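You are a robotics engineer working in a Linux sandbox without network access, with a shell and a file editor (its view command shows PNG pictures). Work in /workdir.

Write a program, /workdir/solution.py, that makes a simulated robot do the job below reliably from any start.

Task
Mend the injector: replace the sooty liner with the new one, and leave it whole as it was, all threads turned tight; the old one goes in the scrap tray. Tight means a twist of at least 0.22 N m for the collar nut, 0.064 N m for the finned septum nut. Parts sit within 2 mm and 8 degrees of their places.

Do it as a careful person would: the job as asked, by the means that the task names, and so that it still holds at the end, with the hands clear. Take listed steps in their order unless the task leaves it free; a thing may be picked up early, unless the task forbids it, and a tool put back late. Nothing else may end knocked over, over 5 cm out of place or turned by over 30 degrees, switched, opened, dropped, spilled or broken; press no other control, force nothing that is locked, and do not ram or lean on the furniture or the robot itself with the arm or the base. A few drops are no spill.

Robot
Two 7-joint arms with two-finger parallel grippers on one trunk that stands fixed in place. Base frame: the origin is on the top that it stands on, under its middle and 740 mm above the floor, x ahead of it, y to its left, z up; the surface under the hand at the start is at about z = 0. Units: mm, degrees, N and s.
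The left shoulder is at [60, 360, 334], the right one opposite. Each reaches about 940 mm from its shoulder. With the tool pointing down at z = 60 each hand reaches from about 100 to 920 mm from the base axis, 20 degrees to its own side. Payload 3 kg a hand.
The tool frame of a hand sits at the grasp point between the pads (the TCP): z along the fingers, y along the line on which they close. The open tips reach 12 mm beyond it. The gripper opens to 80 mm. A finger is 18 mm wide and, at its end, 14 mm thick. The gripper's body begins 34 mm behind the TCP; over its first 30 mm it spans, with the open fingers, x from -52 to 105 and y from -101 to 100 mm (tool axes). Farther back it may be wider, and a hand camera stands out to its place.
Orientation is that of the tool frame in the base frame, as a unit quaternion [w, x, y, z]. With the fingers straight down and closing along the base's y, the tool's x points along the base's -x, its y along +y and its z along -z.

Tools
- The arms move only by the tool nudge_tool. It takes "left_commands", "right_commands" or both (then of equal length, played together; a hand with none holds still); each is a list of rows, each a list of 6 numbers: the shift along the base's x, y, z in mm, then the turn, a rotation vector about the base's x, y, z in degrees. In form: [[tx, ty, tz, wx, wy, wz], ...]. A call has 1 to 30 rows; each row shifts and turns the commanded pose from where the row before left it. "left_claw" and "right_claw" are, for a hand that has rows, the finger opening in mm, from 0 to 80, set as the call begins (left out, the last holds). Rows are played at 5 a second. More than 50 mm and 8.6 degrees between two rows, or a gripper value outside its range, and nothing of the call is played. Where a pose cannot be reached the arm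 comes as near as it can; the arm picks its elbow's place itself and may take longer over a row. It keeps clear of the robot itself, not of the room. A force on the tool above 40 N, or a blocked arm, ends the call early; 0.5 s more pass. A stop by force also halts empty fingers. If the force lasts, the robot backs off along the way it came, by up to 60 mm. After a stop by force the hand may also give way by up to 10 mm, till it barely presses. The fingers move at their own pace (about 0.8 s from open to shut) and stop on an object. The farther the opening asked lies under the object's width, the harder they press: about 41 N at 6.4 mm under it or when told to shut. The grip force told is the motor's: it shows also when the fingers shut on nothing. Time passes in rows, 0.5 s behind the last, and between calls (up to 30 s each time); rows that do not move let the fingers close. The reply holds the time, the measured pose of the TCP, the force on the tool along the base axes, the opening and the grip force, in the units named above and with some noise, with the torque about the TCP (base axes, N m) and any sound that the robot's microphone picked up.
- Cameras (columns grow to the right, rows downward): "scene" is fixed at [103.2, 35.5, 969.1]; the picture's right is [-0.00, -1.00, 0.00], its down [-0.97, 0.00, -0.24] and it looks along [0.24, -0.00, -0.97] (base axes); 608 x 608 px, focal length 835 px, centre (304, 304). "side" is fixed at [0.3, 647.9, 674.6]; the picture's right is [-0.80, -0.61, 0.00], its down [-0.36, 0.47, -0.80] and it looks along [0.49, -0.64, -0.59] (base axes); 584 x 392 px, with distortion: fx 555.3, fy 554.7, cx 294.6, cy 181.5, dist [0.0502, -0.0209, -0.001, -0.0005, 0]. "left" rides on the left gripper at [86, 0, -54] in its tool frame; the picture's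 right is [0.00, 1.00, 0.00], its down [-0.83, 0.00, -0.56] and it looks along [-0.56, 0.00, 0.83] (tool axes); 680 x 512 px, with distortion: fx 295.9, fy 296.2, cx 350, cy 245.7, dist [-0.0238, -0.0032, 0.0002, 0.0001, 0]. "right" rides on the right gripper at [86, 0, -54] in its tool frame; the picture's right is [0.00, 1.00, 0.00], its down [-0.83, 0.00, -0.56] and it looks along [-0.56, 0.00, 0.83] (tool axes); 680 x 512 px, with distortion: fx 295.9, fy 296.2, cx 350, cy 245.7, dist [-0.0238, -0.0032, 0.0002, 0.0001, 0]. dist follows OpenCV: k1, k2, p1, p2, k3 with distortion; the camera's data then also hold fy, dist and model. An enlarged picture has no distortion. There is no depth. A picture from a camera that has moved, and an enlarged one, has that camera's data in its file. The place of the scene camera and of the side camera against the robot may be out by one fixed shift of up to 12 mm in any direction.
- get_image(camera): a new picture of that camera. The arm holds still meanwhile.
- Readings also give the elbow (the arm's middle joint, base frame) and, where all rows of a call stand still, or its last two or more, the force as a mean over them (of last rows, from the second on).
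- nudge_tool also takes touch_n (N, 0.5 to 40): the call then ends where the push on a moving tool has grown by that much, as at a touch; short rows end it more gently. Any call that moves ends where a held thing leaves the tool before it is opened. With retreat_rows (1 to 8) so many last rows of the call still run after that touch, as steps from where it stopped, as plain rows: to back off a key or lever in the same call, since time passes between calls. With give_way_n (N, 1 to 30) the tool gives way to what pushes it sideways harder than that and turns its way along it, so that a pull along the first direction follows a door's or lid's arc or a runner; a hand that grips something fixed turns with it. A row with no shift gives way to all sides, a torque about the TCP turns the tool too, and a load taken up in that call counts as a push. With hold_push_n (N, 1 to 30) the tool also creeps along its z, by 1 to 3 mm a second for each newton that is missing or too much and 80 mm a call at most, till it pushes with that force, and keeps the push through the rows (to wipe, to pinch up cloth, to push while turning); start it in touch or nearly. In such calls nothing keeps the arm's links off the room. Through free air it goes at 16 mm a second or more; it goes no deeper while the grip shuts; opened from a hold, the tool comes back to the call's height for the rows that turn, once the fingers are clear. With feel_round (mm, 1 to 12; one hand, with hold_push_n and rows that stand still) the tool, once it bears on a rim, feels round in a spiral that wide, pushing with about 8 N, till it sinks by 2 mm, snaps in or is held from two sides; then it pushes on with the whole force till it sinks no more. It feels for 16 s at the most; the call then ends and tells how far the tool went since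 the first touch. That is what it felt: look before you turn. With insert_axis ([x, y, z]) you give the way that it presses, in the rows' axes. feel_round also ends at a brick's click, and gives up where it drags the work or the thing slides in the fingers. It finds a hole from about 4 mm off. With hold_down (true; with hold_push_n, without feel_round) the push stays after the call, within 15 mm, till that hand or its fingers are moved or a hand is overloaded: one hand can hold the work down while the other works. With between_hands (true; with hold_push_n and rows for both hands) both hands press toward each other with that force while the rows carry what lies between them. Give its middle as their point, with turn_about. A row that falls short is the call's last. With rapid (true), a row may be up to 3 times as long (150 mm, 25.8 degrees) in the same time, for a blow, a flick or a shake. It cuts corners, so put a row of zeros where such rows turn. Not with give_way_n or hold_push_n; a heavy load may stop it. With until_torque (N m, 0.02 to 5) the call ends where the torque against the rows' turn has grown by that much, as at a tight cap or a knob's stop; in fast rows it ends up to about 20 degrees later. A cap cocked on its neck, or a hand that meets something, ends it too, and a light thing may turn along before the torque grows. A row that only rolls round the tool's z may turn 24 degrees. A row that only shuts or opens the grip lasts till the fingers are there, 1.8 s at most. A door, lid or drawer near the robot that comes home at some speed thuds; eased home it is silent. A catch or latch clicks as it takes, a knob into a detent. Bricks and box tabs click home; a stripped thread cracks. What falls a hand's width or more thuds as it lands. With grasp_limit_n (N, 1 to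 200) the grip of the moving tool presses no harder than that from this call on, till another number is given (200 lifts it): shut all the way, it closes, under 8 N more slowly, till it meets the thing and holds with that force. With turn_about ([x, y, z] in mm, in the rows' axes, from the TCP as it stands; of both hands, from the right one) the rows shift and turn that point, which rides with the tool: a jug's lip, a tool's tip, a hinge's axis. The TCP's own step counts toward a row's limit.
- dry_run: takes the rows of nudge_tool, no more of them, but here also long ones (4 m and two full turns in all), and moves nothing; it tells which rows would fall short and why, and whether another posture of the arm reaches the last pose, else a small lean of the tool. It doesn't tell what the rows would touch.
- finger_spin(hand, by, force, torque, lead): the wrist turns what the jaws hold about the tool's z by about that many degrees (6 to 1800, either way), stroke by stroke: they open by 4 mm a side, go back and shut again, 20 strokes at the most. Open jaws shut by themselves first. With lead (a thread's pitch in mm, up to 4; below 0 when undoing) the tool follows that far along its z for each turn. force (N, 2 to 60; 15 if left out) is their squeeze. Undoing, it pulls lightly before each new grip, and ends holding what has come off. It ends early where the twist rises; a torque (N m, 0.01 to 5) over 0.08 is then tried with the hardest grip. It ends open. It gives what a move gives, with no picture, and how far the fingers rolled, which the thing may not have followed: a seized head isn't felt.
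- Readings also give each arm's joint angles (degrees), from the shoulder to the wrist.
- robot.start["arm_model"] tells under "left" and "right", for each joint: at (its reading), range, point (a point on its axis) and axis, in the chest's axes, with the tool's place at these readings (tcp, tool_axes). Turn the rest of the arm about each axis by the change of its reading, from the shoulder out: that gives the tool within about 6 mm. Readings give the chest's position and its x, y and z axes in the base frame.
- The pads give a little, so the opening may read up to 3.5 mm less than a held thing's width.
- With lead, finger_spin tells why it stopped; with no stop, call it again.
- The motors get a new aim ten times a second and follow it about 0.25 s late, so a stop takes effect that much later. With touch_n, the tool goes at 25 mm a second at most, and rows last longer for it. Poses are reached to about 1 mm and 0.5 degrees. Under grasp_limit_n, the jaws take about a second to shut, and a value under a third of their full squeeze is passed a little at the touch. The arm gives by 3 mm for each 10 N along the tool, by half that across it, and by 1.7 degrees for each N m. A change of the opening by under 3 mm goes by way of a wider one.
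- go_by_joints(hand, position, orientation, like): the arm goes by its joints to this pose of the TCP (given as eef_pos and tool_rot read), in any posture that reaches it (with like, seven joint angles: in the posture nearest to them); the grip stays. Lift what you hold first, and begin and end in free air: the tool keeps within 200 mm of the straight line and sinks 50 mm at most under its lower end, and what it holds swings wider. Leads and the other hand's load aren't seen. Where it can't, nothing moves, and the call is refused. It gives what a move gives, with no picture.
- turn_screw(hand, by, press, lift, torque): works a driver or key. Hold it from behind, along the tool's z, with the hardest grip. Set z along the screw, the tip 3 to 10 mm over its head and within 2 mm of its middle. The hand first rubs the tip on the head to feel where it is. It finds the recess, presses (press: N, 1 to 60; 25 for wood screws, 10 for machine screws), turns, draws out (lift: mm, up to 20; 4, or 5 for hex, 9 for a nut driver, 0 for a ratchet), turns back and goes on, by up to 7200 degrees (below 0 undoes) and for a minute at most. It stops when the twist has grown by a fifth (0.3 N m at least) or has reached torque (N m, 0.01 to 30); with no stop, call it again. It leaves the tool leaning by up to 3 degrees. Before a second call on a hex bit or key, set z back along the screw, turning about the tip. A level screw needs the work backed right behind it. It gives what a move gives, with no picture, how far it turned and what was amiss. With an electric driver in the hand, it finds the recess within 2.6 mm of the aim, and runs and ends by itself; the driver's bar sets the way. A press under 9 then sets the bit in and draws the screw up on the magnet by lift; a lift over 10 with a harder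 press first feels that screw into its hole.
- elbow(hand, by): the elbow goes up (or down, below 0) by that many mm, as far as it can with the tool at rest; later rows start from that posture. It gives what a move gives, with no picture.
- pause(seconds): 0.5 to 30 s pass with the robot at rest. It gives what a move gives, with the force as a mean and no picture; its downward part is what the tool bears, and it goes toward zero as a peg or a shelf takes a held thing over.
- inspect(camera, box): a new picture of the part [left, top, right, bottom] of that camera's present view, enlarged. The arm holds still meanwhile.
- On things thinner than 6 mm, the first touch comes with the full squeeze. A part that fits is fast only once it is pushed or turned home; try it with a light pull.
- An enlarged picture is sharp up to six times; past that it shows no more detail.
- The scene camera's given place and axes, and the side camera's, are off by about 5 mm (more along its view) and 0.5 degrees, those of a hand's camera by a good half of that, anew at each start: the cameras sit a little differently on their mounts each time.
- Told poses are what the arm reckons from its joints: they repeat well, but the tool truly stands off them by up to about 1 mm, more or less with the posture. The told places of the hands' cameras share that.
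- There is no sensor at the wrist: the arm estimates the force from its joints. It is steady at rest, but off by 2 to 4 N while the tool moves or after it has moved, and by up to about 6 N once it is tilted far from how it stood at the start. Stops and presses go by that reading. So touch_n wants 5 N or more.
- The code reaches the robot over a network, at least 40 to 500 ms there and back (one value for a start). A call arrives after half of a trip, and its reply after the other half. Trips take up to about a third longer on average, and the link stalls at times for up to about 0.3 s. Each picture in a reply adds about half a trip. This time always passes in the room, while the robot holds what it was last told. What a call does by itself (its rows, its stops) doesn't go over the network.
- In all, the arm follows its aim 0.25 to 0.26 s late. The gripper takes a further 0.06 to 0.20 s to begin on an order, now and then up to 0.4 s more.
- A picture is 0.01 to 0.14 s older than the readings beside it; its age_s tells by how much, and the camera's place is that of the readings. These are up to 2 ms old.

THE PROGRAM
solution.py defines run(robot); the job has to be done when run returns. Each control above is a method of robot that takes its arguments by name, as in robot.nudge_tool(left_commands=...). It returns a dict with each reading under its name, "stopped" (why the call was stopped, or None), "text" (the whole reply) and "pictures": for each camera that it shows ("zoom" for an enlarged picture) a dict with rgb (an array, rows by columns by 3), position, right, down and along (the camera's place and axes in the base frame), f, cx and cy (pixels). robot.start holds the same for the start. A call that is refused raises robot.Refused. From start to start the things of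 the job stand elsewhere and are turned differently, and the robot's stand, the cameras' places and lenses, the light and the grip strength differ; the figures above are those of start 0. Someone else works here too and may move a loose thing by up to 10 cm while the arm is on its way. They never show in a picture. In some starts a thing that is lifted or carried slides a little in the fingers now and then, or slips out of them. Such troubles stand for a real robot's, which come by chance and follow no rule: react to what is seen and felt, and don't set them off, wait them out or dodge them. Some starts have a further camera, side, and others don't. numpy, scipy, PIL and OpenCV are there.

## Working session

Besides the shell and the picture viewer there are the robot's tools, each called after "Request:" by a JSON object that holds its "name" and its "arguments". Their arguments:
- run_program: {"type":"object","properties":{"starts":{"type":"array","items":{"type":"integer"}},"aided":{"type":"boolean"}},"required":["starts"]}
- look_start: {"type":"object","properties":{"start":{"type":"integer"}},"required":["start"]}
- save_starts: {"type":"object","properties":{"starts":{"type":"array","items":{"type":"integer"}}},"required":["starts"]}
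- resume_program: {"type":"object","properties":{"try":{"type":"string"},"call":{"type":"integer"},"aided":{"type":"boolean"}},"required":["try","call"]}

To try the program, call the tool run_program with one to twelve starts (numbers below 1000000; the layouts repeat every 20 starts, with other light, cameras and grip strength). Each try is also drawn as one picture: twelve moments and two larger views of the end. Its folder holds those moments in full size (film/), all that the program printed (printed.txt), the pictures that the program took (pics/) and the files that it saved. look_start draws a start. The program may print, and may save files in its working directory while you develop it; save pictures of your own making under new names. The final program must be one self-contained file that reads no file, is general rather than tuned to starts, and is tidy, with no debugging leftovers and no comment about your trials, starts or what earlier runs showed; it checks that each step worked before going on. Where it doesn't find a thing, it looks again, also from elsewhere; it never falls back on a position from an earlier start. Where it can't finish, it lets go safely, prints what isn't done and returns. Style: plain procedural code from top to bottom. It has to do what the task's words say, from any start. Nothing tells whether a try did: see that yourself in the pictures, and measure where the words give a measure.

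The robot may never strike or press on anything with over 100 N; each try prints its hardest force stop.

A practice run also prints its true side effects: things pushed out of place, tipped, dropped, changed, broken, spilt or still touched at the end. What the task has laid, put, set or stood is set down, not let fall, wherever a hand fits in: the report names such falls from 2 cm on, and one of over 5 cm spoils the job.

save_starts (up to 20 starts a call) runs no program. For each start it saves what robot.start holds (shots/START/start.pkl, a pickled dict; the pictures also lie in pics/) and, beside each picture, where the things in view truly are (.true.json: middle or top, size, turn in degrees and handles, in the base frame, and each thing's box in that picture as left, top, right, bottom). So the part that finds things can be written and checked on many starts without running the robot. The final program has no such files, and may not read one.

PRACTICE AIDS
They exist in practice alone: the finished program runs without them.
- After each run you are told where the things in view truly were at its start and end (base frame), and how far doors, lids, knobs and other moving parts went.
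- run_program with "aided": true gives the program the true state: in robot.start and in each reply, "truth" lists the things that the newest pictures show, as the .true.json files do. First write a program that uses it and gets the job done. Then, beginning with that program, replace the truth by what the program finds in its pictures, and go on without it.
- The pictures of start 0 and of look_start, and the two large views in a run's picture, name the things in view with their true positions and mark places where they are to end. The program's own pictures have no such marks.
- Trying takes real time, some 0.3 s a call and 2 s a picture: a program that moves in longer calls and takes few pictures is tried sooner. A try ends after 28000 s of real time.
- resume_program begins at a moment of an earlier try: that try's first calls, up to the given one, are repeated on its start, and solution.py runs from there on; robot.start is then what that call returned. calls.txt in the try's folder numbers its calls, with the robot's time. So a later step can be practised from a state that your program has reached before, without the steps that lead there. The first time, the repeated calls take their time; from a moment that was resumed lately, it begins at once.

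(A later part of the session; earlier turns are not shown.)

```bash
cd /workdir && cat src/2_vision.py src/3_find.py
```

```text
# ---------------------------------------------------------------- reading pictures

def make_view(picture):
    """A picture as tints (log red/green, log blue/green, log green) with its camera's geometry."""
    logs = np.log(cv2.GaussianBlur(picture["rgb"].astype(np.float32), (0, 0), 1.0) + 4)
    return {"tint": np.dstack([logs[..., 0] - logs[..., 1], logs[..., 2] - logs[..., 1], logs[..., 1]]),
            "position": np.array(picture["position"], float),
            "axes": np.array([picture["right"], picture["down"], picture["along"]], float),
            "f": picture["f"],
            "centre": np.array([picture["cx"], picture["cy"]]) - 0.5}


def to_pixels(view, points):
    local = (points - view["position"]) @ view["axes"].T
    return view["centre"] + view["f"] * local[..., :2] / np.maximum(local[..., 2:], 1.0)


def to_plane(view, pixel, height):
    """The x, y where a pixel's ray meets a level plane."""
    ray = np.append((pixel - view["centre"]) / view["f"], 1.0) @ view["axes"]
    return (view["position"] + ray * (height - view["position"][2]) / min(ray[2], -1e-3))[:2]


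def tints_at(view, points):
    """The tints seen at a two-dimensional array of points; NaN outside the picture."""
    pixels = to_pixels(view, points).astype(np.float32)
    return cv2.remap(view["tint"], pixels[..., 0], pixels[..., 1], cv2.INTER_LINEAR, borderValue=(np.nan,) * 3)


def square(half, step):
    """Offsets x, y of a square grid."""
    count = int(half / step)
    line = np.arange(-count, count + 1) * float(step)
    return np.dstack(np.meshgrid(line, line))


def level(places, height):
    return np.concatenate([places, np.full(places.shape[:-1] + (1,), float(height))], axis=-1)


def mat_tint(view):
    """The tint of the bench mat, which is the greenest large surface in front of the robot."""
    tints = tints_at(view, level(MAP_PLACES, 0))
    in_front = np.all(abs(MAP_PLACES - [250, 0]) <= [150, 300], axis=-1)
    tints = tints[(in_front | state["bare"]) & np.isfinite(tints[..., 0])]
    low, high = np.percentile(tints[:, 0], [10, 45])
    return np.median(tints[(tints[:, 0] >= low) & (tints[:, 0] <= high)], axis=0)


def coloured(tints, colour):
    red, blue, tolerance, lightness = (COLOURS[colour] + (np.inf,))[:4]
    return (np.hypot(tints[..., 0] - red, tints[..., 1] - blue) < tolerance) & (tints[..., 2] < lightness)


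def best_match(image, kernel, allowed):
    """The highest response of a kernel among the allowed cells, and that cell."""
    response = cv2.filter2D(image.astype(np.float32), -1, kernel.astype(np.float32), borderType=cv2.BORDER_CONSTANT)
    response[~allowed] = -np.inf
    cell = np.unravel_index(np.argmax(response), response.shape)
    return response[cell], cell


def match_plate(view, name, near, reach, step, angles):
    height, colour = PLATES[name][2:4]
    places = square(reach + 110, step) + near
    tints = tints_at(view, level(places, height))
    image = coloured(tints, colour).astype(float) - coloured(tints, "mat")
    allowed = np.linalg.norm(places - near, axis=-1) <= reach
    for foot in FEET:
        allowed &= np.linalg.norm(places - foot, axis=-1) > 110
    offsets = square(110, step)
    best = (-np.inf, near, 0.0)
    for angle in angles:
        beyond = beyond_plate(offsets, name, angle)
        inside = np.clip(-beyond / step + 0.5, 0, 1) * (beyond > -30)
        around = np.clip(beyond / step + 0.5, 0, 1) * (beyond < 14)
        score, cell = best_match(image, (inside / inside.sum() - around / around.sum()) / 2, allowed)
        if score > best[0]:
            best = (score, places[cell], float(angle))
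    return best


def find_plate(view, name, near, reach):
    """The middle and the heading of the long side of a rectangular plate on the mat, or None."""
    score, middle, angle = match_plate(view, name, near, reach, 4, range(0, 180, 6))
    if score < PLATES[name][4]:
        return None
    return match_plate(view, name, middle, 8, 1, angle + np.arange(-6, 7))[1:]


def find_patch(view, mask, near, height, reach, areas):
    """The place of the patch in a mask that has a fitting area (mm2) and lies nearest, or None."""
    count, _, stats, middles = cv2.connectedComponentsWithStats(mask.astype(np.uint8))
    found = None
    for index in range(1, count):
        place = to_plane(view, middles[index], height)
        depth = (np.append(place, height) - view["position"]) @ view["axes"][2]
        area = stats[index, cv2.CC_STAT_AREA] * (depth / view["f"]) ** 2
        if areas[0] < area < areas[1] and np.linalg.norm(place - near) < reach:
            found, reach = place, np.linalg.norm(place - near)
    return found


def fit_dark_circle(view, middle, height, radius):
    """Fit the rim of a dark disc; returns its middle, or None if the rim isn't that circle."""
    spokes = np.array([direction(angle) for angle in range(0, 360, 6)])
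    play = min(0.5 * radius, 3.0)
    radii = np.linspace(radius - play, radius + play, 61)
    for _ in range(2):
        light = np.exp(tints_at(view, level(middle + spokes[:, None] * radii[:, None], height))[..., 2] / 2)
        slope = np.nan_to_num(ndimage.gaussian_filter1d(light, 3, axis=1, order=1, mode="nearest"))
        rim = radii[np.argmax(slope, axis=1)]
        fit = least_squares(lambda p: spokes @ p[:2] + p[2] - rim, [0, 0, radius], loss="cauchy", f_scale=play / 10)
        middle = middle + fit.x[:2]
    if np.mean(abs(fit.fun) < play / 4) < 0.6 or abs(fit.x[2] - radius) > 0.7 * play:
        return None
    return middle


def find_opening(view, name, near, height, reach):
    """The middle of a round dark opening, told from others by the rings that surround it, or None."""
    radius, rings, least = OPENINGS[name]
    step = max(radius / 6, reach / 150)
    places = square(reach + rings[-1][1], step) + near
    tints = tints_at(view, level(places, height))
    image = coloured(tints, "green") if name == "nut" else np.nan_to_num(np.clip(tints[..., 2], -2.2, 0.3))
    distance = np.linalg.norm(square(rings[-1][1], step), axis=-1)
    kernel = np.zeros(distance.shape)
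    for inner, outer, weight in rings:
        ring = (distance >= inner) & (distance <= outer)
        kernel += weight * ring / ring.sum()
    score, cell = best_match(image, kernel, np.linalg.norm(places - near, axis=-1) <= reach)
    return fit_dark_circle(view, places[cell], height, radius) if score > least else None


def find_band(view, near, top, reach):
    """The axis of an upright new liner, told by its blue band, whose near side is what shows."""
    red, blue = view["tint"][..., 0], view["tint"][..., 1]
    place = find_patch(view, (blue - red > 0.8) & (red < 0), near, top - BAND_DEPTH, reach, (6, 80))
    if place is None:
        return None
    return place + np.pi / 8 * LINER_WIDTH * direction(angle_of(place - view["position"][:2]))


def find_rod(view, near, reach, height):
    """The contrast, middle and heading of what looks most like a liner lying at that height."""
    places = square(reach + 50, 1) + near
    tints = np.nan_to_num(tints_at(view, level(places, height)))
    image = (tints @ [1, 0.5, -0.1]).astype(np.float32)
    offsets, best = square(42, 1), (-np.inf, near, 0.0)
    for angle in range(0, 180, 3):
        along, across = abs(offsets @ direction(angle)), offsets @ direction(angle + 90)
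        strips = [np.clip(2.5 - abs(across - shift), 0, 1) * (along < LINER_LENGTH / 2) for shift in (0, -7, 7)]
        rod, left, right = (cv2.filter2D(image, -1, (strip / strip.sum()).astype(np.float32)) for strip in strips)
        contrast = np.where(np.linalg.norm(places - near, axis=-1) <= reach, rod - np.maximum(left, right), -np.inf)
        cell = np.unravel_index(np.argmax(contrast), contrast.shape)
        if contrast[cell] > best[0]:
            best = (contrast[cell], places[cell], float(angle))
    return best


def guard_shows(view, axis):
    """Whether the guard's black rim stands round the injector's axis."""
    towards = angle_of(view["position"][:2] - axis)
    rim = np.array([[axis + 22 * direction(towards + angle) for angle in range(-60, 61, 5)]])
    return np.mean(coloured(tints_at(view, level(rim, GUARD_TOP)), "black")) > 0.7


def outline_contrast(view, pose, gap):
    """How much lighter it is a gap outside than a gap inside the outline of a lying guard (x, y, z, heading of its top)."""
    along, across = np.append(direction(pose[3]), 0), np.append(direction(pose[3] + 90), 0)
    ring = np.array([direction(angle) for angle in range(0, 360, 6)]) @ [across, [0, 0, 1]]
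    points = np.concatenate([pose[:3] + way * along + radius * ring for way, radius in GUARD_PROFILE])
    corners = cv2.convexHull(to_pixels(view, points).astype(np.float32))[:, 0]
    corners = np.vstack([corners, corners[0]])
    ways = np.append(0, np.cumsum(np.linalg.norm(np.diff(corners, axis=0), axis=1)))
    edge = np.array([np.interp(np.arange(300) / 300 * ways[-1], ways, corners[:, axis]) for axis in (1, 0)])
    outward = (np.roll(edge, 1, axis=1) - np.roll(edge, -1, axis=1))[::-1] * [[1], [-1]]
    outward *= gap * view["f"] / np.linalg.norm(pose[:3] - view["position"]) / np.linalg.norm(outward, axis=0)
    outside, inside = (ndimage.map_coordinates(view["tint"][..., 2], edge + side * outward, order=1, mode="nearest")
                       for side in (1, -1))
    return np.mean(np.tanh((outside - inside) / 0.3))


def fit_lying_guard(view, pose, gaps):
    """Bring a lying guard's outline onto the picture, ever more finely; returns its contrast and its pose."""
    for gap in gaps:
        fit = minimize(lambda guess: (guess[2] / 25 - 1) ** 2 - outline_contrast(view, guess, gap), pose, method="Nelder-Mead",
                       options={"initial_simplex": pose + gap * np.eye(5, 4, -1), "xatol": 0.03, "fatol": 1e-4})
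        pose = fit.x
    return -fit.fun, pose


def hanging_tip(view):
    """How far to the left of and below the hand the held glass liner's end shows; None unless mat lies behind it."""
    step = 0.15
    y, z = np.meshgrid(np.arange(-14, 14, step), np.arange(45, 112, step))
    upright = pointing(heading(), 0)
    tints = tints_at(view, position() + np.dstack([0 * y, y, z]) @ upright.as_matrix().T)
    eye = upright.inv().apply(view["position"] - position())
    stretch = (LINER_LENGTH - eye[2]) / eye[0]
    across, along = np.moveaxis(square(12, step), -1, 0)
    beyond = np.hypot(across, np.maximum(along, 0) / stretch) - LINER_WIDTH / 2
    inside, around = (beyond < 0) & (beyond > -1.5), (beyond > 0) & (beyond < 1.5)
    weight = np.where(along > 0, 2.5, 1.0)
    kernel = inside * weight / (inside * weight).sum() - around * weight / (around * weight).sum()
    score, cell = best_match(np.nan_to_num(tints[..., 2] + 1.5 * tints[..., 0]), kernel, (abs(y) < 6) & (abs(z - 78) < 20))
    gap = np.hypot(y - y[cell], np.maximum(z - z[cell], 0) / stretch)
    behind = (gap > 4.2) & (gap < 6.5) & (z > z[cell] - 12)
    if score < 0.08 or np.mean(coloured(tints, "mat")[behind]) < 0.9:
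        return None
    return y[cell], z[cell]


# ---------------------------------------------------------------- looking and planning

def look(point=None, half=30, camera=None):
    """A new view from a camera (the working hand's if none is named): whole, or enlarged round a point."""
    camera = camera or state["hand"]
    size, focus, centre = state["lenses"][camera]
    corner, span = np.zeros(2), size
    if point is not None:
        offset, axes = state["mounts"][camera]
        local = axes @ (attitude().inv().apply(point - position()) - offset)
        span = size * np.clip(2 * half * focus / local[2] / size[1], 1 / 6, 1)
        corner = np.clip(centre + focus * local[:2] / local[2] - span / 2, 0, size - span)
    box = [int(value) for value in np.append(corner, corner + span)]
    view = make_view(call("inspect", camera=camera, box=box)["pictures"]["zoom"])
    if camera not in state["mats"]:
        state["mats"][camera] = mat_tint(view)
    view["tint"] -= state["mats"][camera]
    if camera in state["mount errors"]:
        shift, turn = state["mount errors"][camera]
        view["position"] += attitude().apply(shift)
        view["axes"] = Rotation.from_rotvec(attitude().apply(turn), degrees=True).apply(view["axes"])
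    return view


def calibrate(place, height):
    """Find how the hand's camera truly sits, by sighting the septum nut's hole from all round."""
    yaw, rays = bearing(place), []
    for above, ahead, offsets in ((85, 25, (0, 110, -70)), (28, 0, (-70, 20, 110))):
        for offset in offsets:
            if offset == offsets[0]:
                travel(place + ahead * direction(yaw), height + above, yaw + offset)
            else:
                roll(offset - wrap(heading() - yaw))
            view = look(np.append(place, height))
            hole = find_opening(view, "nut", place, height, 20)
            if hole is not None:
                rays.append((view["position"], np.append(hole, height) - view["position"], attitude()))
    roll(wrap(yaw - heading()))
    if len(rays) < 4:
        raise RuntimeError("the septum nut doesn't show well enough")

    def misses(guess):
        gaps = [guess[:3] / 4, guess[3:6] / 0.35, [(guess[8] - height) / 0.7]]
        for origin, ray, rotation in rays:
            ray = Rotation.from_rotvec(rotation.apply(guess[3:6]), degrees=True).apply(ray / np.linalg.norm(ray))
            gaps.append(np.cross(guess[6:] - origin - rotation.apply(guess[:3]), ray) / 0.15)
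        return np.concatenate(gaps)

    guess = least_squares(misses, np.r_[np.zeros(6), place, height], loss="soft_l1", f_scale=2).x
    state["mount errors"][state["hand"]] = (guess[:3], guess[3:6])


def wide_views():
    """Views of the whole bench, from one viewpoint after another."""
    viewpoints = [("scene", None), ("scene", "rest"), ("side", None), ("right", (330, -130)), ("right", (330, 130))]
    for camera, vantage in viewpoints:
        if camera not in state["lenses"]:
            continue
        if vantage == "rest":
            rest("left")
            rest("right")
        elif vantage is not None:
            travel(np.array(vantage, float), 380, 0)
        yield look(camera=camera)


def survey(names):
    """Find plates anywhere on the bench."""
    missing = list(names)
    for view in wide_views():
        for name in list(missing):
            found = find_plate(view, name, MAP_MIDDLE, 450)
            if found is not None:
                state["plates"][name] = found
                missing.remove(name)
        note_bench(view)
        if not missing:
            return
    raise RuntimeError("can't find the " + " and the ".join(missing))


def sight(name):
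    """Find a plate afresh, from where the hand is or else from farther off; whether it still lay where it was known."""
    place, view = state["plates"][name][0], look()
    note_bench(view)
    found = find_plate(view, name, place, 150)
    if found is None:
        rest(state["hand"])
        survey([name])
        return False
    state["plates"][name] = found
    return np.linalg.norm(found[0] - place) < 25


def visit(name, height, ahead=30):
    """Hover over a plate, wherever it now is. Returns its middle, or None if the held thing slipped out."""
    for _ in range(TRIES):
        place = state["plates"][name][0]
        if not travel(place + ahead * direction(bearing(place)), height, bearing(place)):
            return None
        if sight(name):
            return state["plates"][name][0]
    raise RuntimeError("can't find the " + name)


def pinpoint(name, near, height, reach=15):
    """Find an opening or the new liner's band close up; against glare, try from other sides. None if it isn't there."""
    yaw, hover = heading(), position()[2]
    for offset in (0, 40, -40):
        if offset and move(near + 30 * direction(yaw + offset), hover, pointing(yaw + offset)) == "slip":
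            return None
        view = look(np.append(near, height), reach + (35 if name == "guard" else 15))
        found = find_band(view, near, height, reach) if name == "band" else find_opening(view, name, near, height, reach)
        if found is not None:
            return found
    return None


def note_bench(view):
    """Add to the map where a view shows bare mat, and where a white sheet."""
    tints = tints_at(view, level(MAP_PLACES, 0))
    state["bare"] |= coloured(tints, "mat")
    state["white"] |= coloured(tints, "grey") & (tints[..., 2] > 0.3)


def distances(place):
    """How far each cell of the map is from a place."""
    return np.linalg.norm(MAP_PLACES - place, axis=-1)


def furniture():
    """The map's cells that hold something other than mat and the things of the job."""
    taken = ~ndimage.binary_opening(ndimage.binary_closing(state["bare"]), iterations=2)
    for place in state["first seen"]:
        taken &= distances(place) > 100
    return taken


def skyline(parked):
    """How high things may stand over each cell of the map: the leaflet leans back, boxes rise at once.
    The robot's own feet are left out, as the arm keeps clear of them by itself."""
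    taken = furniture() & (np.min([distances(foot) for foot in FEET], axis=0) > 170)
    sheet = ndimage.maximum_filter(ndimage.uniform_filter(state["white"].astype(float), 13) > 0.4, 19)
    leaning = 2 * MAP_STEP * np.cumsum(taken & sheet, axis=1)
    upright = 100 + MAP_STEP * ndimage.distance_transform_edt(taken)
    heights = ndimage.maximum_filter(np.minimum(np.where(sheet, leaning, upright) * taken, 270), (11, 5))
    injector = state["plates"]["injector"][0]
    injector_top = (NUT_TOP, LINER_TOP, NECK_TOP)[len(parked)]
    posts = [(injector, 17, injector_top), (injector, 35, GUARD_FOOT), (state["plates"]["stand"][0], 12, state["stand top"])]
    posts += [(place, PARTS[name][0] / 2, PARTS[name][1]) for name, (place, _) in parked.items()]
    for name, (place, angle) in state["plates"].items():
        heights = np.maximum(heights, PLATES[name][2] * (beyond_plate(MAP_PLACES - place, name, angle) < 5))
    for place, radius, top in posts:
        heights = np.maximum(heights, top * (distances(place) < radius + 22))
    return heights


def headroom(pose, heights, body=HAND_BODY):
    """How far the hand's body stays above what stands on the bench."""
    points = pose[0] + pose[1].apply(body)
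    cells = np.clip(np.rint((points[:, :2] - MAP_PLACES[0, 0]) / MAP_STEP), 0, len(heights) - 1).astype(int)
    return np.min(points[:, 2] - heights[cells[:, 1], cells[:, 0]])


def wrist_room(pose):
    """How much nearer the wrist might come to a shoulder before the arm folds up or meets the other one."""
    wrist = pose[0] - pose[1].apply([0, 0, WRIST])
    return min(np.linalg.norm(wrist - np.append(shoulder, SHOULDER_HEIGHT)) for shoulder in SHOULDERS.values()) - 305


def best_path(paths, heights, least=-np.inf, body=HAND_BODY):
    """The index of the first path (a list of poses) in reach that leaves the hand room enough, else of the least cramped.
    None if even that leaves less than the least."""
    rooms = np.array([min(min(headroom(pose, heights, body), wrist_room(pose), 10) for pose in path) for path in paths])
    return next((index for index in np.argsort(-rooms, kind="stable")[:25] if rooms[index] >= least and in_reach(paths[index])), None)


def beyond_plate(offsets, name, angle):
    """How far points, given from a plate's middle, lie outside its outline."""
    length, width = PLATES[name][:2]
    return np.maximum(abs(offsets @ direction(angle)) - length / 2, abs(offsets @ direction(angle + 90)) - width / 2)


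def floor_at(place):
    """The height on which a thing stands at a place: the mat's, or that of the injector's plate."""
    middle, angle = state["plates"]["injector"]
    return PLATE_TOP if beyond_plate(place - middle, "injector", angle) < 12 else 0


def find_standing(view, name, near, reach):
    """The axis of the guard, upright or upturned as named, where it stands on the mat or the injector's plate; or None."""
    for floor in (0, PLATE_TOP):
        place = find_opening(view, name, near, floor + PARTS["guard"][1], reach)
        if place is not None and floor_at(place) == floor:
            return place
    return None


def parking_spots(name, parked, margin):
    """Bare places for the guard or the head, each with a heading that leaves the hand that margin; the best first."""
    injector, stand, tray = (state["plates"][plate][0] for plate in ("injector", "stand", "tray"))
    share = np.clip((MAP_PLACES - stand) @ (injector - stand) / np.sum((injector - stand) ** 2), 0, 1)
    gaps = [MAP_STEP * ndimage.distance_transform_edt(~furniture()) - 42,
            distances(stand + share[..., None] * (injector - stand)) - 65,
            distances(FEET[2]) - 150, distances(SHOULDERS["right"]) - 290, distances(SHOULDERS["left"]) - 230]
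    gaps += [beyond_plate(MAP_PLACES - place, plate, angle) - 42 for plate, (place, angle) in state["plates"].items()]
    gaps += [distances(place) - 90 for place, _ in parked.values()]
    gap = np.min(gaps, axis=0)
    cost = distances(injector) - 4 * np.minimum(gap, 20)
    for place, wanted, weight in ((tray, 180, 2), (SHOULDERS["right"], 380, 1), (SHOULDERS["left"], 330, 1), (FEET[2], 220, 2)):
        cost += weight * np.maximum(wanted - distances(place), 0)
    free = gap[::2, ::2] > 0
    heights, (_, top, depth, _) = skyline(parked), PARTS[name]
    for place in MAP_PLACES[::2, ::2][free][np.argsort(cost[::2, ::2][free])]:
        for yaw in bearing(place) + np.array([0, -25, 25, -50, 50, 75]):
            if headroom((np.append(place, top - depth), pointing(yaw, 0)), heights) > margin:
                yield place, yaw
                break
```

```bash
cd /workdir && sed -n 1,420p src/4_job.py
```

```text
# ---------------------------------------------------------------- handling the parts

def take(place, height, yaw, width, force):
    """Come down round a thing and grip it; whether the fingers hold it."""
    opening = min(width + 20, 80)
    travel(place, position()[2], yaw, claw=opening)
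    if lower(place, [height + 6, height + 2, height], yaw) is None:
        grip(force)
        if holding(width):
            return True
    release(opening)
    return False


def lift(height, width):
    """Lift the held thing straight up; whether it is still held."""
    return rise(height, 15) != "slip" and holding(width)


def set_down(place, height, yaw, width, top):
    """Set the held thing down on the bench and draw the hand up off its top; False if it slipped out on the way.
    A thing may cling to a pad, so the fingers feel whether it has come along."""
    if not travel(place, position()[2], yaw) or move(place, height + 35, pointing(yaw), pace=20) == "slip":
        return False
    for _ in range(TRIES):
        outcome = lower(place, [height - 14], yaw)
        if outcome == "slip" or not holding(width):
            return False
        if outcome == "reach" and position()[2] > height + 5:
            raise RuntimeError("the hand can't reach down to the bench")
        release(min(width + 25, 80))
        rise(top + FINGERTIP + 7)
        play([STILL], claw=width - 10, grasp_limit_n=10)
        if not holding(width):
            return True
    raise RuntimeError("a part clings to the fingers")


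def others(name):
    """What waits on the bench besides this part."""
    return {other: spot for other, spot in state["parked"].items() if other != name}


def choose_spot(name):
    """A bare place within reach on which to stand the guard or the head, and the hand's heading there.
    The guard has to leave room for the head."""
    _, top, depth, _ = PARTS[name]
    for margin in (10, 2):
        refused = []
        for place, yaw in parking_spots(name, others(name), margin):
            if len(refused) < 15 and all(np.linalg.norm(place - other) > 30 for other in refused):
                room_left = name == "head" or next(parking_spots("head", {name: (place, yaw)}, margin), None) is not None
                nearer = place - 15 * direction(bearing(place))
                poses = [(np.append(nearer, NUT_TOP + 76), pointing(yaw)), (np.append(place, top - depth), pointing(yaw))]
                if room_left and in_reach(poses):
                    return place, yaw
                refused.append(place)
    raise RuntimeError("no free spot for the " + name)


def choose_approach(place, height, hover, yaw, heights, tilts):
    """A heading near the given one and the first of the tilts at which the hand gets down to an upright thing; or None."""
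    for tilt in tilts:
        for offset in (0, 25, -25, 50, -50, -75, 75, 110, 145, -110, 180, -145):
            poses = [(np.append(place + 8 * direction(angle), z), pointing(yaw + offset, tilt))
                     for z in (hover, height) for angle in (0, 90, 180)]
            if headroom((np.append(place, height), poses[0][1]), heights) > 0 and in_reach(poses):
                return yaw + offset, tilt
    return None


def park(name, place, yaw):
    """Stand the held guard or head on the bench; False if it slipped out on the way."""
    width, top, depth, _ = PARTS[name]
    if not set_down(place, top - depth, yaw, width, top):
        return False
    state["parked"][name] = (position()[:2], yaw)
    rise(top + 60)
    return True


def find_parked(name):
    """The axis of the guard or the head, if it stands on the bench near where it was left; else None."""
    near, yaw = state["parked"][name]
    top = PARTS[name][1]
    travel(near + 20 * direction(yaw), 165, yaw, claw=80)
    for offset in (0, 110, -70):
        if offset:
            face(bearing(near), offset)
        view = look()
        if name == "guard":
            place = find_standing(view, "guard", near, 130)
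        else:
            place = find_patch(view, coloured(view["tint"], "green"), near, top - 5, 130, (350, 1500))
        if place is not None:
            clear = np.linalg.norm(place - near) < 10 and np.linalg.norm(place - state["plates"]["injector"][0]) > 110
            travel(place + 20 * direction(yaw), top + 65 if clear else 165, yaw)
            place = pinpoint("guard" if name == "guard" else "nut", place, top + floor_at(place), 25)
        if place is not None:
            return place
    return None


def fetch(name, hover):
    """Pick the guard or the head up from the bench, with the hand upright; whether it is held."""
    width, top, depth, force = PARTS[name]
    for _ in range(TRIES):
        place = find_parked(name) if name in state["parked"] else None
        if place is None:
            if name == "guard" and recover_guard():
                continue
            return False
        approach = choose_approach(place, top - depth, position()[2], state["parked"][name][1], skyline(others(name)), (0,))
        if approach is None or floor_at(place):
            move_into_the_open(name, place)
            continue
        yaw = approach[0]
        note_grip(name, yaw)
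        state["parked"][name] = (place, yaw)
        return take(place, top - depth, yaw, width, force) and lift(hover, width)
    return False


def note_grip(name, yaw):
    """Keep track of how a waiting part sits in the hand when it is gripped at another heading than it was set down at."""
    fitting_yaw, plate_angle = state["grips"][name]
    state["grips"][name] = (fitting_yaw + yaw - state["parked"][name][1], plate_angle)


def fitting_heading(name, axis):
    """The heading at which the held part goes back as it came off, also if it or the injector has been turned since."""
    yaw, plate_angle = state["grips"][name]
    turned = wrap(state["plates"]["injector"][1] - plate_angle, 180)
    return bearing(axis) + wrap(yaw + (turned if abs(turned) > 2 else 0) - bearing(axis), 180)


def enter(place, yaw, entry, depth):
    """Lower the held part past the height where it meets its mate, pecking round if it lands on the rim."""
    pecks = [(0, 0)] + [(radius, angle) for radius in (1.1, 2.2) for angle in (0, 180, 90, 270, 45, 225, 135, 315)]
    for radius, angle in pecks:
        heights = [entry + 7, entry + 3, entry - depth] if radius == 0 else [position()[2] - 1, entry - depth]
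        outcome = lower(place + radius * direction(yaw + angle), heights, yaw)
        if outcome != "touch":
            return outcome is None
        if rise(position()[2] + 4) == "slip":
            return False
    return False


def press_down(height, force, pace=4):
    """Push straight down until the force is felt, at most to the height; whether it was felt."""
    return play(split(np.array([0, 0, height - position()[2], 0, 0, 0]), pace), touch_n=force) == "touch"


def find_nut(hover=NUT_TOP + 60):
    """The injector's axis, from the hole in the septum nut; None if the nut isn't up there."""
    middle = visit("injector", hover, ahead=45 if hover > 200 else 30)
    return None if middle is None else pinpoint("nut", middle, NUT_TOP)


def feel_nut(axis, yaw):
    """Lower the open hand over the head until its palm rests on the septum nut; the hand's height there."""
    travel(axis, NUT_TOP + 22, yaw, claw=48)
    if lower(axis, [NUT_TOP - 18, NUT_TOP - 25, NUT_TOP - 39], yaw) != "touch" or position()[2] > NUT_TOP - 25:
        raise RuntimeError("the head isn't where it should be")
    return position()[2]


def face(yaw, offset):
    """Roll the hand to a heading counted from yaw, by the way that the wrist has room for."""
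    roll(offset - 45 - wrap(heading() - yaw - 45))


def stroke(yaw, begin, end, force, width, push=0.0):
    """Grip a nut at one heading, counted from yaw, and turn it to another. The fingers slide on it where it resists
    with more than their friction, so the grip's force sets the twist."""
    face(yaw, begin)
    grip(force)
    if not holding(width):
        release(48)
        raise RuntimeError("the fingers miss the nut")
    roll(end - begin, [[0, 0, -push, 0, 0, 0]] if push else [], may_jam=True)
    release(42)
    if push:
        play([[0, 0, push, 0, 0, 0]])


def spun_tight(yaw, angle, force, torque, pitch):
    """Let the wrist run a nut down by that angle at the most; whether its twist rose to the torque."""
    face(yaw, 20)
    reply = call("finger_spin", hand=state["hand"], by=angle, force=force, torque=torque, lead=pitch)
    return "rose to the torque" in reply["text"]


def leave_head(yaw):
    face(yaw, 0)
    rise(NUT_TOP + 25)


# ---------------------------------------------------------------- getting a fallen or displaced part back

def examine_guard(near):
    """The pose (x, y, z, heading of its top) of the guard that lies under the hand, seen from three sides; or None."""
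    pose, poses, votes = None, [], 0.0
    for offset in (110, 0, -70):
        face(bearing(near), offset)
        view = look(np.append(near, 25), 75)
        found = find_plate(view, "guard", near, 30)
        if found is None:
            continue
        contrast, fitted = fit_lying_guard(view, np.r_[found[0], 25, found[1]], (4, 1.5, 0.5))
        if contrast > 0.4:
            pose = fitted if pose is None else pose
            fitted[3] = pose[3] + wrap(fitted[3] - pose[3], 180)
            poses.append(fitted)
            votes += sum(sign * fit_lying_guard(view, fitted + [0, 0, 0, turn], (1, 0.3))[0] for sign, turn in ((1, 0), (-1, 180)))
    face(bearing(near), 0)
    return np.median(poses, axis=0) + [0, 0, 0, 0 if votes > 0 else 180] if poses else None


def best_grip(grips, heights, least, width=None):
    """The best of some grips (place, height, heading, tilt) for the hand to come down to, or None.
    With a width, the fingers too need room to open round it."""
    body = HAND_BODY
    if width is not None:
        reach = min(width + 20, 80) / 2 + 7
        body = np.vstack([body, [(x, y, FINGERTIP) for x in (-9, 9) for y in (-reach, reach)]])
    paths = [[(np.append(place, z), pointing(yaw, lean)) for z, lean in ((CARRY_HEIGHT, 0), (CARRY_HEIGHT, tilt), (height, tilt))]
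             for place, height, yaw, tilt in grips]
    best = best_path(paths, heights, least, body)
    return None if best is None else grips[best]


def lying_grip(pose, turn, tilt, shift=23):
    """A grip on a lying guard: across it, shifted toward its top, or by its ends."""
    if turn % 180:
        return pose[:2], pose[2] + 22, pose[3] + turn, tilt
    return pose[:2] + shift * direction(pose[3]), pose[2] + 4, pose[3] + turn, tilt


def open_spots(name):
    """Free places for a part that lie well apart, the best first, each with headings all round."""
    places = []
    for place, _ in parking_spots(name, others(name), 2):
        if len(places) < 12 and all(np.linalg.norm(place - other) > 40 for other in places):
            places.append(place)
    return [(place, way) for place in places for way in range(0, 360, 30)]


def standing_ends(spots, turn, tilt):
    return [(place + 12 * direction(way), PARTS["guard"][1] - 9, way + turn, tilt) for place, way in spots]


def ways_to_stand(pose, spots):
    """Ways to stand a lying guard up. A way is: the grips to begin with, the width gripped, the grips to end with,
    and how high the part then stands."""
    width, length, _, _ = PARTS["guard"]
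    return [([lying_grip(pose, turn, tilt)], width, standing_ends(spots, turn, end_tilt), length)
            for turn, tilt, end_tilt in RIGHTINGS]


def ways_to_lay(pose, spots, heights, least):
    """Ways to lay a lying guard down elsewhere, where there is room to stand it up from."""
    width, length, _, _ = PARTS["guard"]
    goals = []
    for turn, tilt, end_tilt in RIGHTINGS:
        if best_grip(standing_ends(spots, turn, end_tilt), heights, least) is not None:
            left = [np.r_[place, width / 2, way] for place, way in spots]
            for _ in range(3):
                found = best_grip([lying_grip(goal, turn, tilt) for goal in left], heights, least + 5, width)
                if found is not None:
                    goals.append(min(left, key=lambda goal: np.linalg.norm(lying_grip(goal, turn, tilt)[0] - found[0])))
                    left = [goal for goal in left if abs(wrap(goal[3] - goals[-1][3])) > 45]
    grips = [(turn, tilt, shift) for tilt in (0, 25, -15, 45)
             for turn, shift in ((0, 0), (180, 0), (0, 25), (180, 25), (0, -25), (180, -25), (90, 0), (-90, 0))]
    return [([lying_grip(pose, *each)], length if each[0] % 180 else width, [lying_grip(goal, *each) for goal in goals], width)
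            for each in grips if goals]


def ways_to_tip(place, spots):
    """Ways to lay down a guard that stands on its top."""
    width, length, depth, _ = PARTS["guard"]
    return [([(place, floor_at(place) + length - depth, yaw, first_tilt) for yaw in range(0, 360, 20)], width,
             [lying_grip(np.r_[spot, width / 2 + 4, way], turn, tilt) for spot, way in spots], width)
            for turn, tilt, first_tilt in RIGHTINGS]


def ways_to_shift(name, place, spots):
    """Ways to stand an upright part elsewhere."""
    width, top, depth, _ = PARTS[name]
    return [([(place, floor_at(place) + top - depth, yaw, tilt) for yaw in range(0, 360, 20)], width,
             [(spot, top - depth, yaw, tilt) for spot, yaw in spots], top) for tilt in (0, 20, -20, 40, 55)]


def transfer(name, ways, heights, least):
    """Move a part by the first of the ways that leaves the hand that least room, and end empty-handed above it.
    Returns the heading at which it was gripped, or None if no way would do."""
    for firsts, width, lasts, top in ways:
        first = best_grip(firsts, heights, least, width)
        last = None if first is None else best_grip(lasts, heights, least)
        if last is not None:
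            break
    else:
        return None
    travel(first[0], CARRY_HEIGHT, first[2])
    state["tilt"] = first[3]
    held = take(*first[:3], width, PARTS[name][3]) and lift(CARRY_HEIGHT, width)
    state["tilt"] = 0
    if held and travel(last[0], CARRY_HEIGHT, last[2]):
        state["tilt"] = last[3]
        set_down(*last[:3], width, top)
        state["tilt"] = 0
    rise(CARRY_HEIGHT)
    move(position()[:2], CARRY_HEIGHT, pointing(heading()), claw=80)
    return first[2]


def move_into_the_open(name, place):
    """Stand a part that the upright hand can't get at where it can."""
    ways, heights = ways_to_shift(name, place, open_spots(name)), skyline(others(name))
    for least in LEAST_ROOMS:
        first_yaw = transfer(name, ways, heights, least)
        if first_yaw is not None:
            note_grip(name, first_yaw)
            state["parked"][name] = (position()[:2], heading())
            return
    raise RuntimeError("the hand can't get at the " + name)


def right_guard(pose, upturned):
    """Take the guard one step toward standing the right way up; whether the hand could get at it."""
    state["bare"] |= distances(pose[:2]) < 45
    spots, heights = open_spots("guard"), skyline({})
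    for least in LEAST_ROOMS:
        ways = ways_to_tip(pose[:2], spots) if upturned else ways_to_stand(pose, spots)
        if transfer("guard", ways, heights, least) is not None:
            return True
        if not upturned and least < 0 and transfer("guard", ways_to_lay(pose, spots, heights, least), heights, least) is not None:
            return True
    return False


def stand_guard_up(near):
    """Deal with what may be the guard near a place: "stands" if it now does, "absent", or "out of reach"."""
    for _ in range(2 * TRIES):
        if not in_reach([(np.append(near, CARRY_HEIGHT), pointing(bearing(near)))]):
            return "out of reach"
        travel(near, CARRY_HEIGHT, bearing(near), claw=80)
        view = look()
        note_bench(view)
        pose = find_standing(view, "upturned guard", near, 90)
        upturned = pose is not None
        if not upturned:
            place = find_standing(view, "guard", near, 90)
            if place is not None:
                state["parked"]["guard"] = (place, angle_of(place - SHOULDERS["right"]))
                return "stands"
            found = find_plate(view, "guard", near, 100)
            pose = None if found is None else examine_guard(found[0])
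        if pose is None:
            return "absent"
        if not right_guard(pose, upturned):
            return "out of reach"
        near = position()[:2]
    raise RuntimeError("the guard won't stand up")


def recover_guard():
    """Search the bench for the guard and stand it up, with the left hand if the right can't; whether it stands."""
    rise(max(position()[2], CARRY_HEIGHT))
    for near in guard_sightings():
        outcome = stand_guard_up(near)
        if outcome == "out of reach":
            rest("right")
            state["hand"] = "left"
            outcome = stand_guard_up(near)
            rest("left")
            state["hand"] = "right"
        if outcome == "stands":
            return True
    return False


def guard_sightings():
    """Places where the guard may be: where it was last known, then what looks like it from one viewpoint after another."""
    if "guard" in state["parked"]:
        yield state["parked"]["guard"][0]
    for view in wide_views():
        found = find_plate(view, "guard", MAP_MIDDLE, 600)
        if found is not None:
            yield found[0]


# ---------------------------------------------------------------- the steps of the job

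def get_ready():
    survey(["injector", "stand", "tray"])
    afar = state["plates"]["injector"][0]
    rest("left")
    rise(max(position()[2], 340), 45)
    axis = find_nut(NUT_TOP + 85)
    if axis is None:
        raise RuntimeError("can't find the septum nut")
    calibrate(axis, NUT_TOP)
    if np.linalg.norm(axis - afar) < 35:
        for layer in ("bare", "white"):
            state[layer] = np.roll(state[layer], np.rint((axis - afar) / MAP_STEP).astype(int), axis=(1, 0))
        for name in ("stand", "tray"):
            place, angle = state["plates"][name]
            state["plates"][name] = (place + axis - afar, angle)
    state["first seen"] = [afar] + [place for place, _ in state["plates"].values()]


def take_guard_off():
    width, _, depth, force = PARTS["guard"]
    for _ in range(TRIES):
        axis = find_nut()
        if axis is None:
```

```bash
cd /workdir && sed -n 420,900p src/4_job.py
```

```text
        if axis is None:
            continue
        state["grips"]["guard"] = (bearing(axis), state["plates"]["injector"][1])
        spot = choose_spot("guard")
        if guard_shows(look(), axis):
            held = take(axis, GUARD_TOP - depth, bearing(axis), width, force) and lift(NUT_TOP + 76, width)
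        else:
            held = fetch("guard", NUT_TOP + 76)
        if held and park("guard", *spot):
            return
        if np.linalg.norm(position()[:2] - axis) > 30:
            state["parked"]["guard"] = (position()[:2], heading())
        release(80)
    raise RuntimeError("the guard doesn't come off")


def take_head_off():
    width, _, depth, force = PARTS["head"]
    strokes = 6
    for _ in range(TRIES + 1):
        axis = find_nut()
        if axis is None:
            raise RuntimeError("can't find the head on the injector")
        yaw = bearing(axis)
        if strokes:
            state.setdefault("seated height", feel_nut(axis, yaw))
            rise(position()[2] + 1.6)
            stroke(yaw, -70, -30, 45, COLLAR_WIDTH)
            for _ in range(strokes):
                stroke(yaw, -72, 166, 16, COLLAR_WIDTH)
            leave_head(yaw)
            strokes = 0
            continue
        state["grips"]["head"] = (yaw, state["plates"]["injector"][1])
        spot = choose_spot("head")
        if take(axis, NUT_TOP - depth, yaw, width, force):
            if play([[0, 0, 2, 0, 0, 0]] * 4, touch_n=7) == "touch":
                strokes = 3
            elif lift(NUT_TOP + 38, width) and park("head", *spot):
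                return
        release(60)
    raise RuntimeError("the head doesn't come off")


def laying_moves(tray, angle):
    """Poses that set the held liner's end on the tray's floor and let it swing down between the fingers."""
    paths = []
    for askew in (0, 20, -20, 40, -40, 180, 160, -160):
        yaw = bearing(tray) + wrap(angle - bearing(tray), 180) + askew
        yaw = bearing(tray) + 30 + wrap(yaw - bearing(tray) - 30)
        if not -115 < yaw - bearing(tray) < 175:
            continue
        end = np.append(tray - 36 * direction(yaw), TRAY_FLOOR + 2)
        for first_tilt, last_tilt in ((30, 5), (30, 30), (40, 40)):
            leans, tilts = np.radians(np.linspace(first_tilt, 66, 9)), np.linspace(first_tilt, last_tilt, 9)
            poses = [(end + (LINER_LENGTH - 1) * np.append(np.sin(lean) * direction(yaw), np.cos(lean)), pointing(yaw, tilt))
                     for lean, tilt in zip(leans, tilts)]
            paths.append([(poses[0][0] + [0, 0, above], poses[0][1]) for above in (110, 16)] + poses)
    best = best_path(paths, skyline(state["parked"]))
    if best is None:
        raise RuntimeError("the hand can't reach into the tray")
    return paths[best]


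def lay_in_tray():
    """Lay the held liner down in the tray; False if it slipped out before."""
    state["tilt"] = 30
    arrived = visit("tray", position()[2], ahead=40) is not None
    state["tilt"] = 0
    if not arrived:
        return False
    poses = laying_moves(*state["plates"]["tray"])
    for point, rotation in poses[:2]:
        if move(point[:2], point[2], rotation, pace=25) == "slip":
            return False
    play([row for step in steps_through(poses[2:]) for row in split(step, 5)], grasp_limit_n=4, touch_n=15)
    release(18)
    rise(position()[2] + 20)
    move(poses[0][0][:2], poses[0][0][2], poses[0][1])
    return True


def in_tray():
    tray, angle = state["plates"]["tray"]
    contrast, place, _ = find_rod(look(), tray, 50, TRAY_FLOOR + 3)
    return contrast > 0.18 and beyond_plate(place - tray, "tray", angle) < -5


def scrap_old_liner():
    for _ in range(TRIES):
        middle = visit("injector", NUT_TOP + 35)
        view = look(np.append(middle, LINER_TOP))
        axis = find_patch(view, coloured(view["tint"], "orange"), middle, LINER_TOP - 1, 15, (15, 90))
        if axis is None:
            raise RuntimeError("can't find the sooty liner")
        if take(axis, LINER_TOP - 1, bearing(axis), LINER_WIDTH, 14) and lift(NECK_TOP + 105, LINER_WIDTH) and lay_in_tray():
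            if not in_tray():
                raise RuntimeError("the sooty liner doesn't show in the tray")
            return
        release(30)
    raise RuntimeError("the sooty liner doesn't come out")


def fetch_new_liner():
    """Draw the new liner out of its stand; whether it is held."""
    hover, injector = STAND_LINER_TOP + 45, state["plates"]["injector"][0]
    for _ in range(TRIES):
        stand = state["plates"]["stand"][0]
        travel(injector + 0.4 * (stand - injector), NUT_TOP + 25, bearing(stand), claw=26)
        approach = choose_approach(stand, STAND_LINER_TOP - 3, hover + 8, bearing(stand), skyline(state["parked"]),
                                   (0, -12, 15, -22, 28))
        if approach is None:
            raise RuntimeError("the hand can't get at the new liner")
        yaw, state["tilt"] = approach
        move(stand, hover, pointing(yaw))
        if sight("stand"):
            break
    axis = pinpoint("band", state["plates"]["stand"][0], STAND_LINER_TOP, 20)
    if axis is None:
        raise RuntimeError("can't find the new liner in its stand")
    if not (take(axis, STAND_LINER_TOP - 1, yaw, LINER_WIDTH, 16) and lift(hover + 5, LINER_WIDTH)):
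        return False
    return move((axis + injector) / 2, NECK_TOP + 105, pointing(bearing(injector)), pace=20) != "slip"


def liner_in_hand():
    """How far behind, to the left of and below the hand the held liner's end hangs; None if that can't be seen."""
    view = look(position() - [0, 0, 35], 48)
    tip = hanging_tip(view)
    red, blue = view["tint"][..., 0], view["tint"][..., 1]
    rows, columns = np.nonzero(ndimage.binary_opening((blue - red > 0.8) & (red < 0), iterations=3))
    middle = abs(columns - to_pixels(view, position())[0]) < 40
    if tip is None or middle.sum() < 200:
        return None
    band = np.append(to_plane(view, np.array([columns[middle].mean(), rows[middle].mean()]), 0), 0)
    eye, band = pointing(heading(), 0).inv().apply([view["position"] - position(), band - position()])
    band_slope, tip_slope = (band[2] - eye[2]) / (eye[0] - band[0]), (tip[1] - eye[2]) / eye[0]
    depth = eye[2] + band_slope * (eye[0] - np.pi / 8 * LINER_WIDTH) + LINER_LENGTH - BAND_DEPTH
    return np.array([(tip[1] - depth) / tip_slope, tip[0], depth])


def put_liner_in():
    """Lower the held liner into the injector's bore and let it go there."""
    middle = visit("injector", NECK_TOP + 105)
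    if middle is None:
        return
    tip = None
    for yaw in bearing(middle) + np.array([0, -40, 40, -80, 80]):
        if yaw != bearing(middle) and not travel(middle + 30 * direction(yaw), NECK_TOP + 105, yaw):
            return
        tip = liner_in_hand()
        if tip is not None:
            break
    if tip is None:
        tip = np.array([0, 0, LINER_LENGTH - 1])
    axis = pinpoint("bore", middle, NECK_TOP)
    if not holding(LINER_WIDTH):
        return
    if axis is None:
        raise RuntimeError("can't find the injector's bore")
    place = axis - pointing(yaw, 0).apply(tip)[:2]
    if travel(place, position()[2], yaw) and enter(place, yaw, NECK_TOP + tip[2], 8):
        lower(axis, [LINER_TOP - LINER_LENGTH + tip[2] - 4], yaw, 7)
    elif holding(LINER_WIDTH):
        raise RuntimeError("the new liner doesn't go into the bore")


def fit_new_liner():
    for _ in range(TRIES):
        if fetch_new_liner():
            put_liner_in()
        release(24)
        state["tilt"] = 0
        middle = visit("injector", NUT_TOP + 35)
        if find_band(look(np.append(middle, LINER_TOP)), middle, LINER_TOP, 8) is not None:
            state["stand top"] = STAND_TOP
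            return
    raise RuntimeError("the new liner isn't in the injector")


def put_head_on():
    """Lower the held head over the liner onto the neck and let it go there."""
    depth = PARTS["head"][2]
    middle = visit("injector", NUT_TOP + 50)
    axis = None if middle is None else pinpoint("band", middle, LINER_TOP)
    if not holding(PARTS["head"][0]):
        return
    if axis is None:
        raise RuntimeError("can't find the liner in the injector")
    yaw = fitting_heading("head", axis)
    if travel(axis, position()[2], yaw) and enter(axis, yaw, NUT_TOP - depth + 20, 13):
        press_down(NUT_TOP - depth - 4, 7)
    elif holding(PARTS["head"][0]):
        raise RuntimeError("the head doesn't go onto the neck")


def fit_head():
    for _ in range(TRIES):
        if fetch("head", NUT_TOP + 50):
            put_head_on()
        release(55)
        axis = find_nut()
        if axis is not None:
            break
    else:
        raise RuntimeError("the head isn't on the injector")
    del state["parked"]["head"]
    state["axis"] = axis
    seat_keys(axis, bearing(axis))


def seat_keys(axis, yaw):
    """Turn the head until its keys sit in the neck's slots and bear on their ends, then back to the slots' middle."""
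    for _ in range(TRIES):
        proud = feel_nut(axis, yaw) - state["seated height"]
        rise(NUT_TOP - PARTS["head"][2] + proud)
        sweep = 200 if proud > 1.5 else 30
        face(yaw, sweep - 50 if proud > 1.5 else 20)
        grip(12)
        roll(-sweep, [[0, 0, -2, 0, 0, 0]] if proud > 1.5 else [])
        roll(KEY_PLAY)
        release(48)
        if proud <= 1.5:
            return
        leave_head(yaw)
    raise RuntimeError("the head's keys don't find their slots")


def tighten_collar():
    """Start the collar on its thread with light strokes, run it down to its seat, and give it a last firm twist."""
    axis, yaw, level_height = state["axis"], bearing(state["axis"]), state["seated height"] + 2.6
    for pushes in ((1, 1, 0, 0), (1.5,), (1.5,), ()):
        lower(axis, [level_height + 6, level_height + 0.5], yaw)
        for push in pushes:
            stroke(yaw, 160, -70, 12, COLLAR_WIDTH, push)
        if spun_tight(yaw, 540, 26, 1.25 * COLLAR_TWIST, 1.3):
            stroke(yaw, 20, -5, 30, COLLAR_WIDTH)
            return
        face(yaw, 0)
    leave_head(yaw)
    raise RuntimeError("the collar nut doesn't get tight")


def tighten_septum_nut():
    width, _, depth, _ = PARTS["head"]
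    yaw = bearing(state["axis"])
    rise(NUT_TOP - depth)
    tight = spun_tight(yaw, 720, 8, 1.25 * SEPTUM_TWIST, 1.0)
    stroke(yaw, 20, -10, 13, width)
    leave_head(yaw)
    if not tight:
        raise RuntimeError("the septum nut doesn't get tight")


def put_guard_on():
    """Lower the held guard over the head, push it home and let it go."""
    width, top, depth, _ = PARTS["guard"]
    axis = find_nut(NUT_TOP + 85)
    if not holding(width):
        return
    if axis is None:
        raise RuntimeError("can't find the septum nut")
    yaw = fitting_heading("guard", axis)
    if travel(axis, position()[2], yaw) and enter(axis, yaw, NUT_TOP + top - depth, 10):
        press_down(GUARD_TOP - depth - 6, 14)
    elif holding(width):
        raise RuntimeError("the guard doesn't go over the head")


def fit_guard():
    for _ in range(TRIES):
        if fetch("guard", NUT_TOP + 85):
            put_guard_on()
        release(80)
        axis = find_nut()
        if axis is not None and guard_shows(look(), axis):
            break
    else:
        raise RuntimeError("the guard isn't on the injector")
    del state["parked"]["guard"]
    yaw = bearing(axis)
    travel(axis, NUT_TOP + 22, yaw, claw=38)
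    lower(axis, [GUARD_TOP + FINGERTIP + 3], yaw)
    press_down(GUARD_TOP + FINGERTIP - 8, 16, pace=1.5)
    if abs(position()[2] - FINGERTIP - GUARD_TOP) > 2:
        raise RuntimeError("the guard doesn't snap home")


def let_go():
    """Set down whatever the hand holds, gently and where it is, and open the hand."""
    if reading("gripper_force") > 1.5 and reading("opening") > 2:
        press_down(FINGERTIP + 5, 6)
    release(min(reading("opening") + 15, 80))


def begin(robot):
    state.clear()
    state.update({"robot": robot, "reading": robot.start, "lenses": {}, "mounts": {}, "mount errors": {}, "mats": {},
                  "plates": {}, "parked": {}, "grips": {}, "tilt": 0, "stand top": STAND_LINER_TOP,
                  "bare": np.zeros(MAP_PLACES.shape[:2], bool), "white": np.zeros(MAP_PLACES.shape[:2], bool)})
    for camera, picture in robot.start["pictures"].items():
        state["lenses"][camera] = (np.array(picture["rgb"].shape[1::-1]), picture["f"], np.array([picture["cx"], picture["cy"]]))
    for hand in ("left", "right"):
        state["hand"], picture = hand, robot.start["pictures"][hand]
        into_tool = attitude().inv()
        state["mounts"][hand] = (into_tool.apply(np.array(picture["position"]) - position()),
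                                 into_tool.apply([picture["right"], picture["down"], picture["along"]]))


def job():
    return [("find the things", get_ready), ("take the guard off", take_guard_off), ("take the head off", take_head_off),
            ("scrap the sooty liner", scrap_old_liner), ("fit the new liner", fit_new_liner), ("fit the head", fit_head),
            ("tighten the collar nut", tighten_collar), ("tighten the septum nut", tighten_septum_nut),
            ("fit the guard", fit_guard)]


def run(robot):
    begin(robot)
    steps = job()
    try:
        while steps:
            steps[0][1]()
            steps.pop(0)
    except (RuntimeError, robot.Refused) as trouble:
        print("Stopped: %s. Not done: %s." % (trouble, ", ".join(name for name, _ in steps)))
        let_go()
    else:
        print("The injector is mended.")
    rise(260)
```

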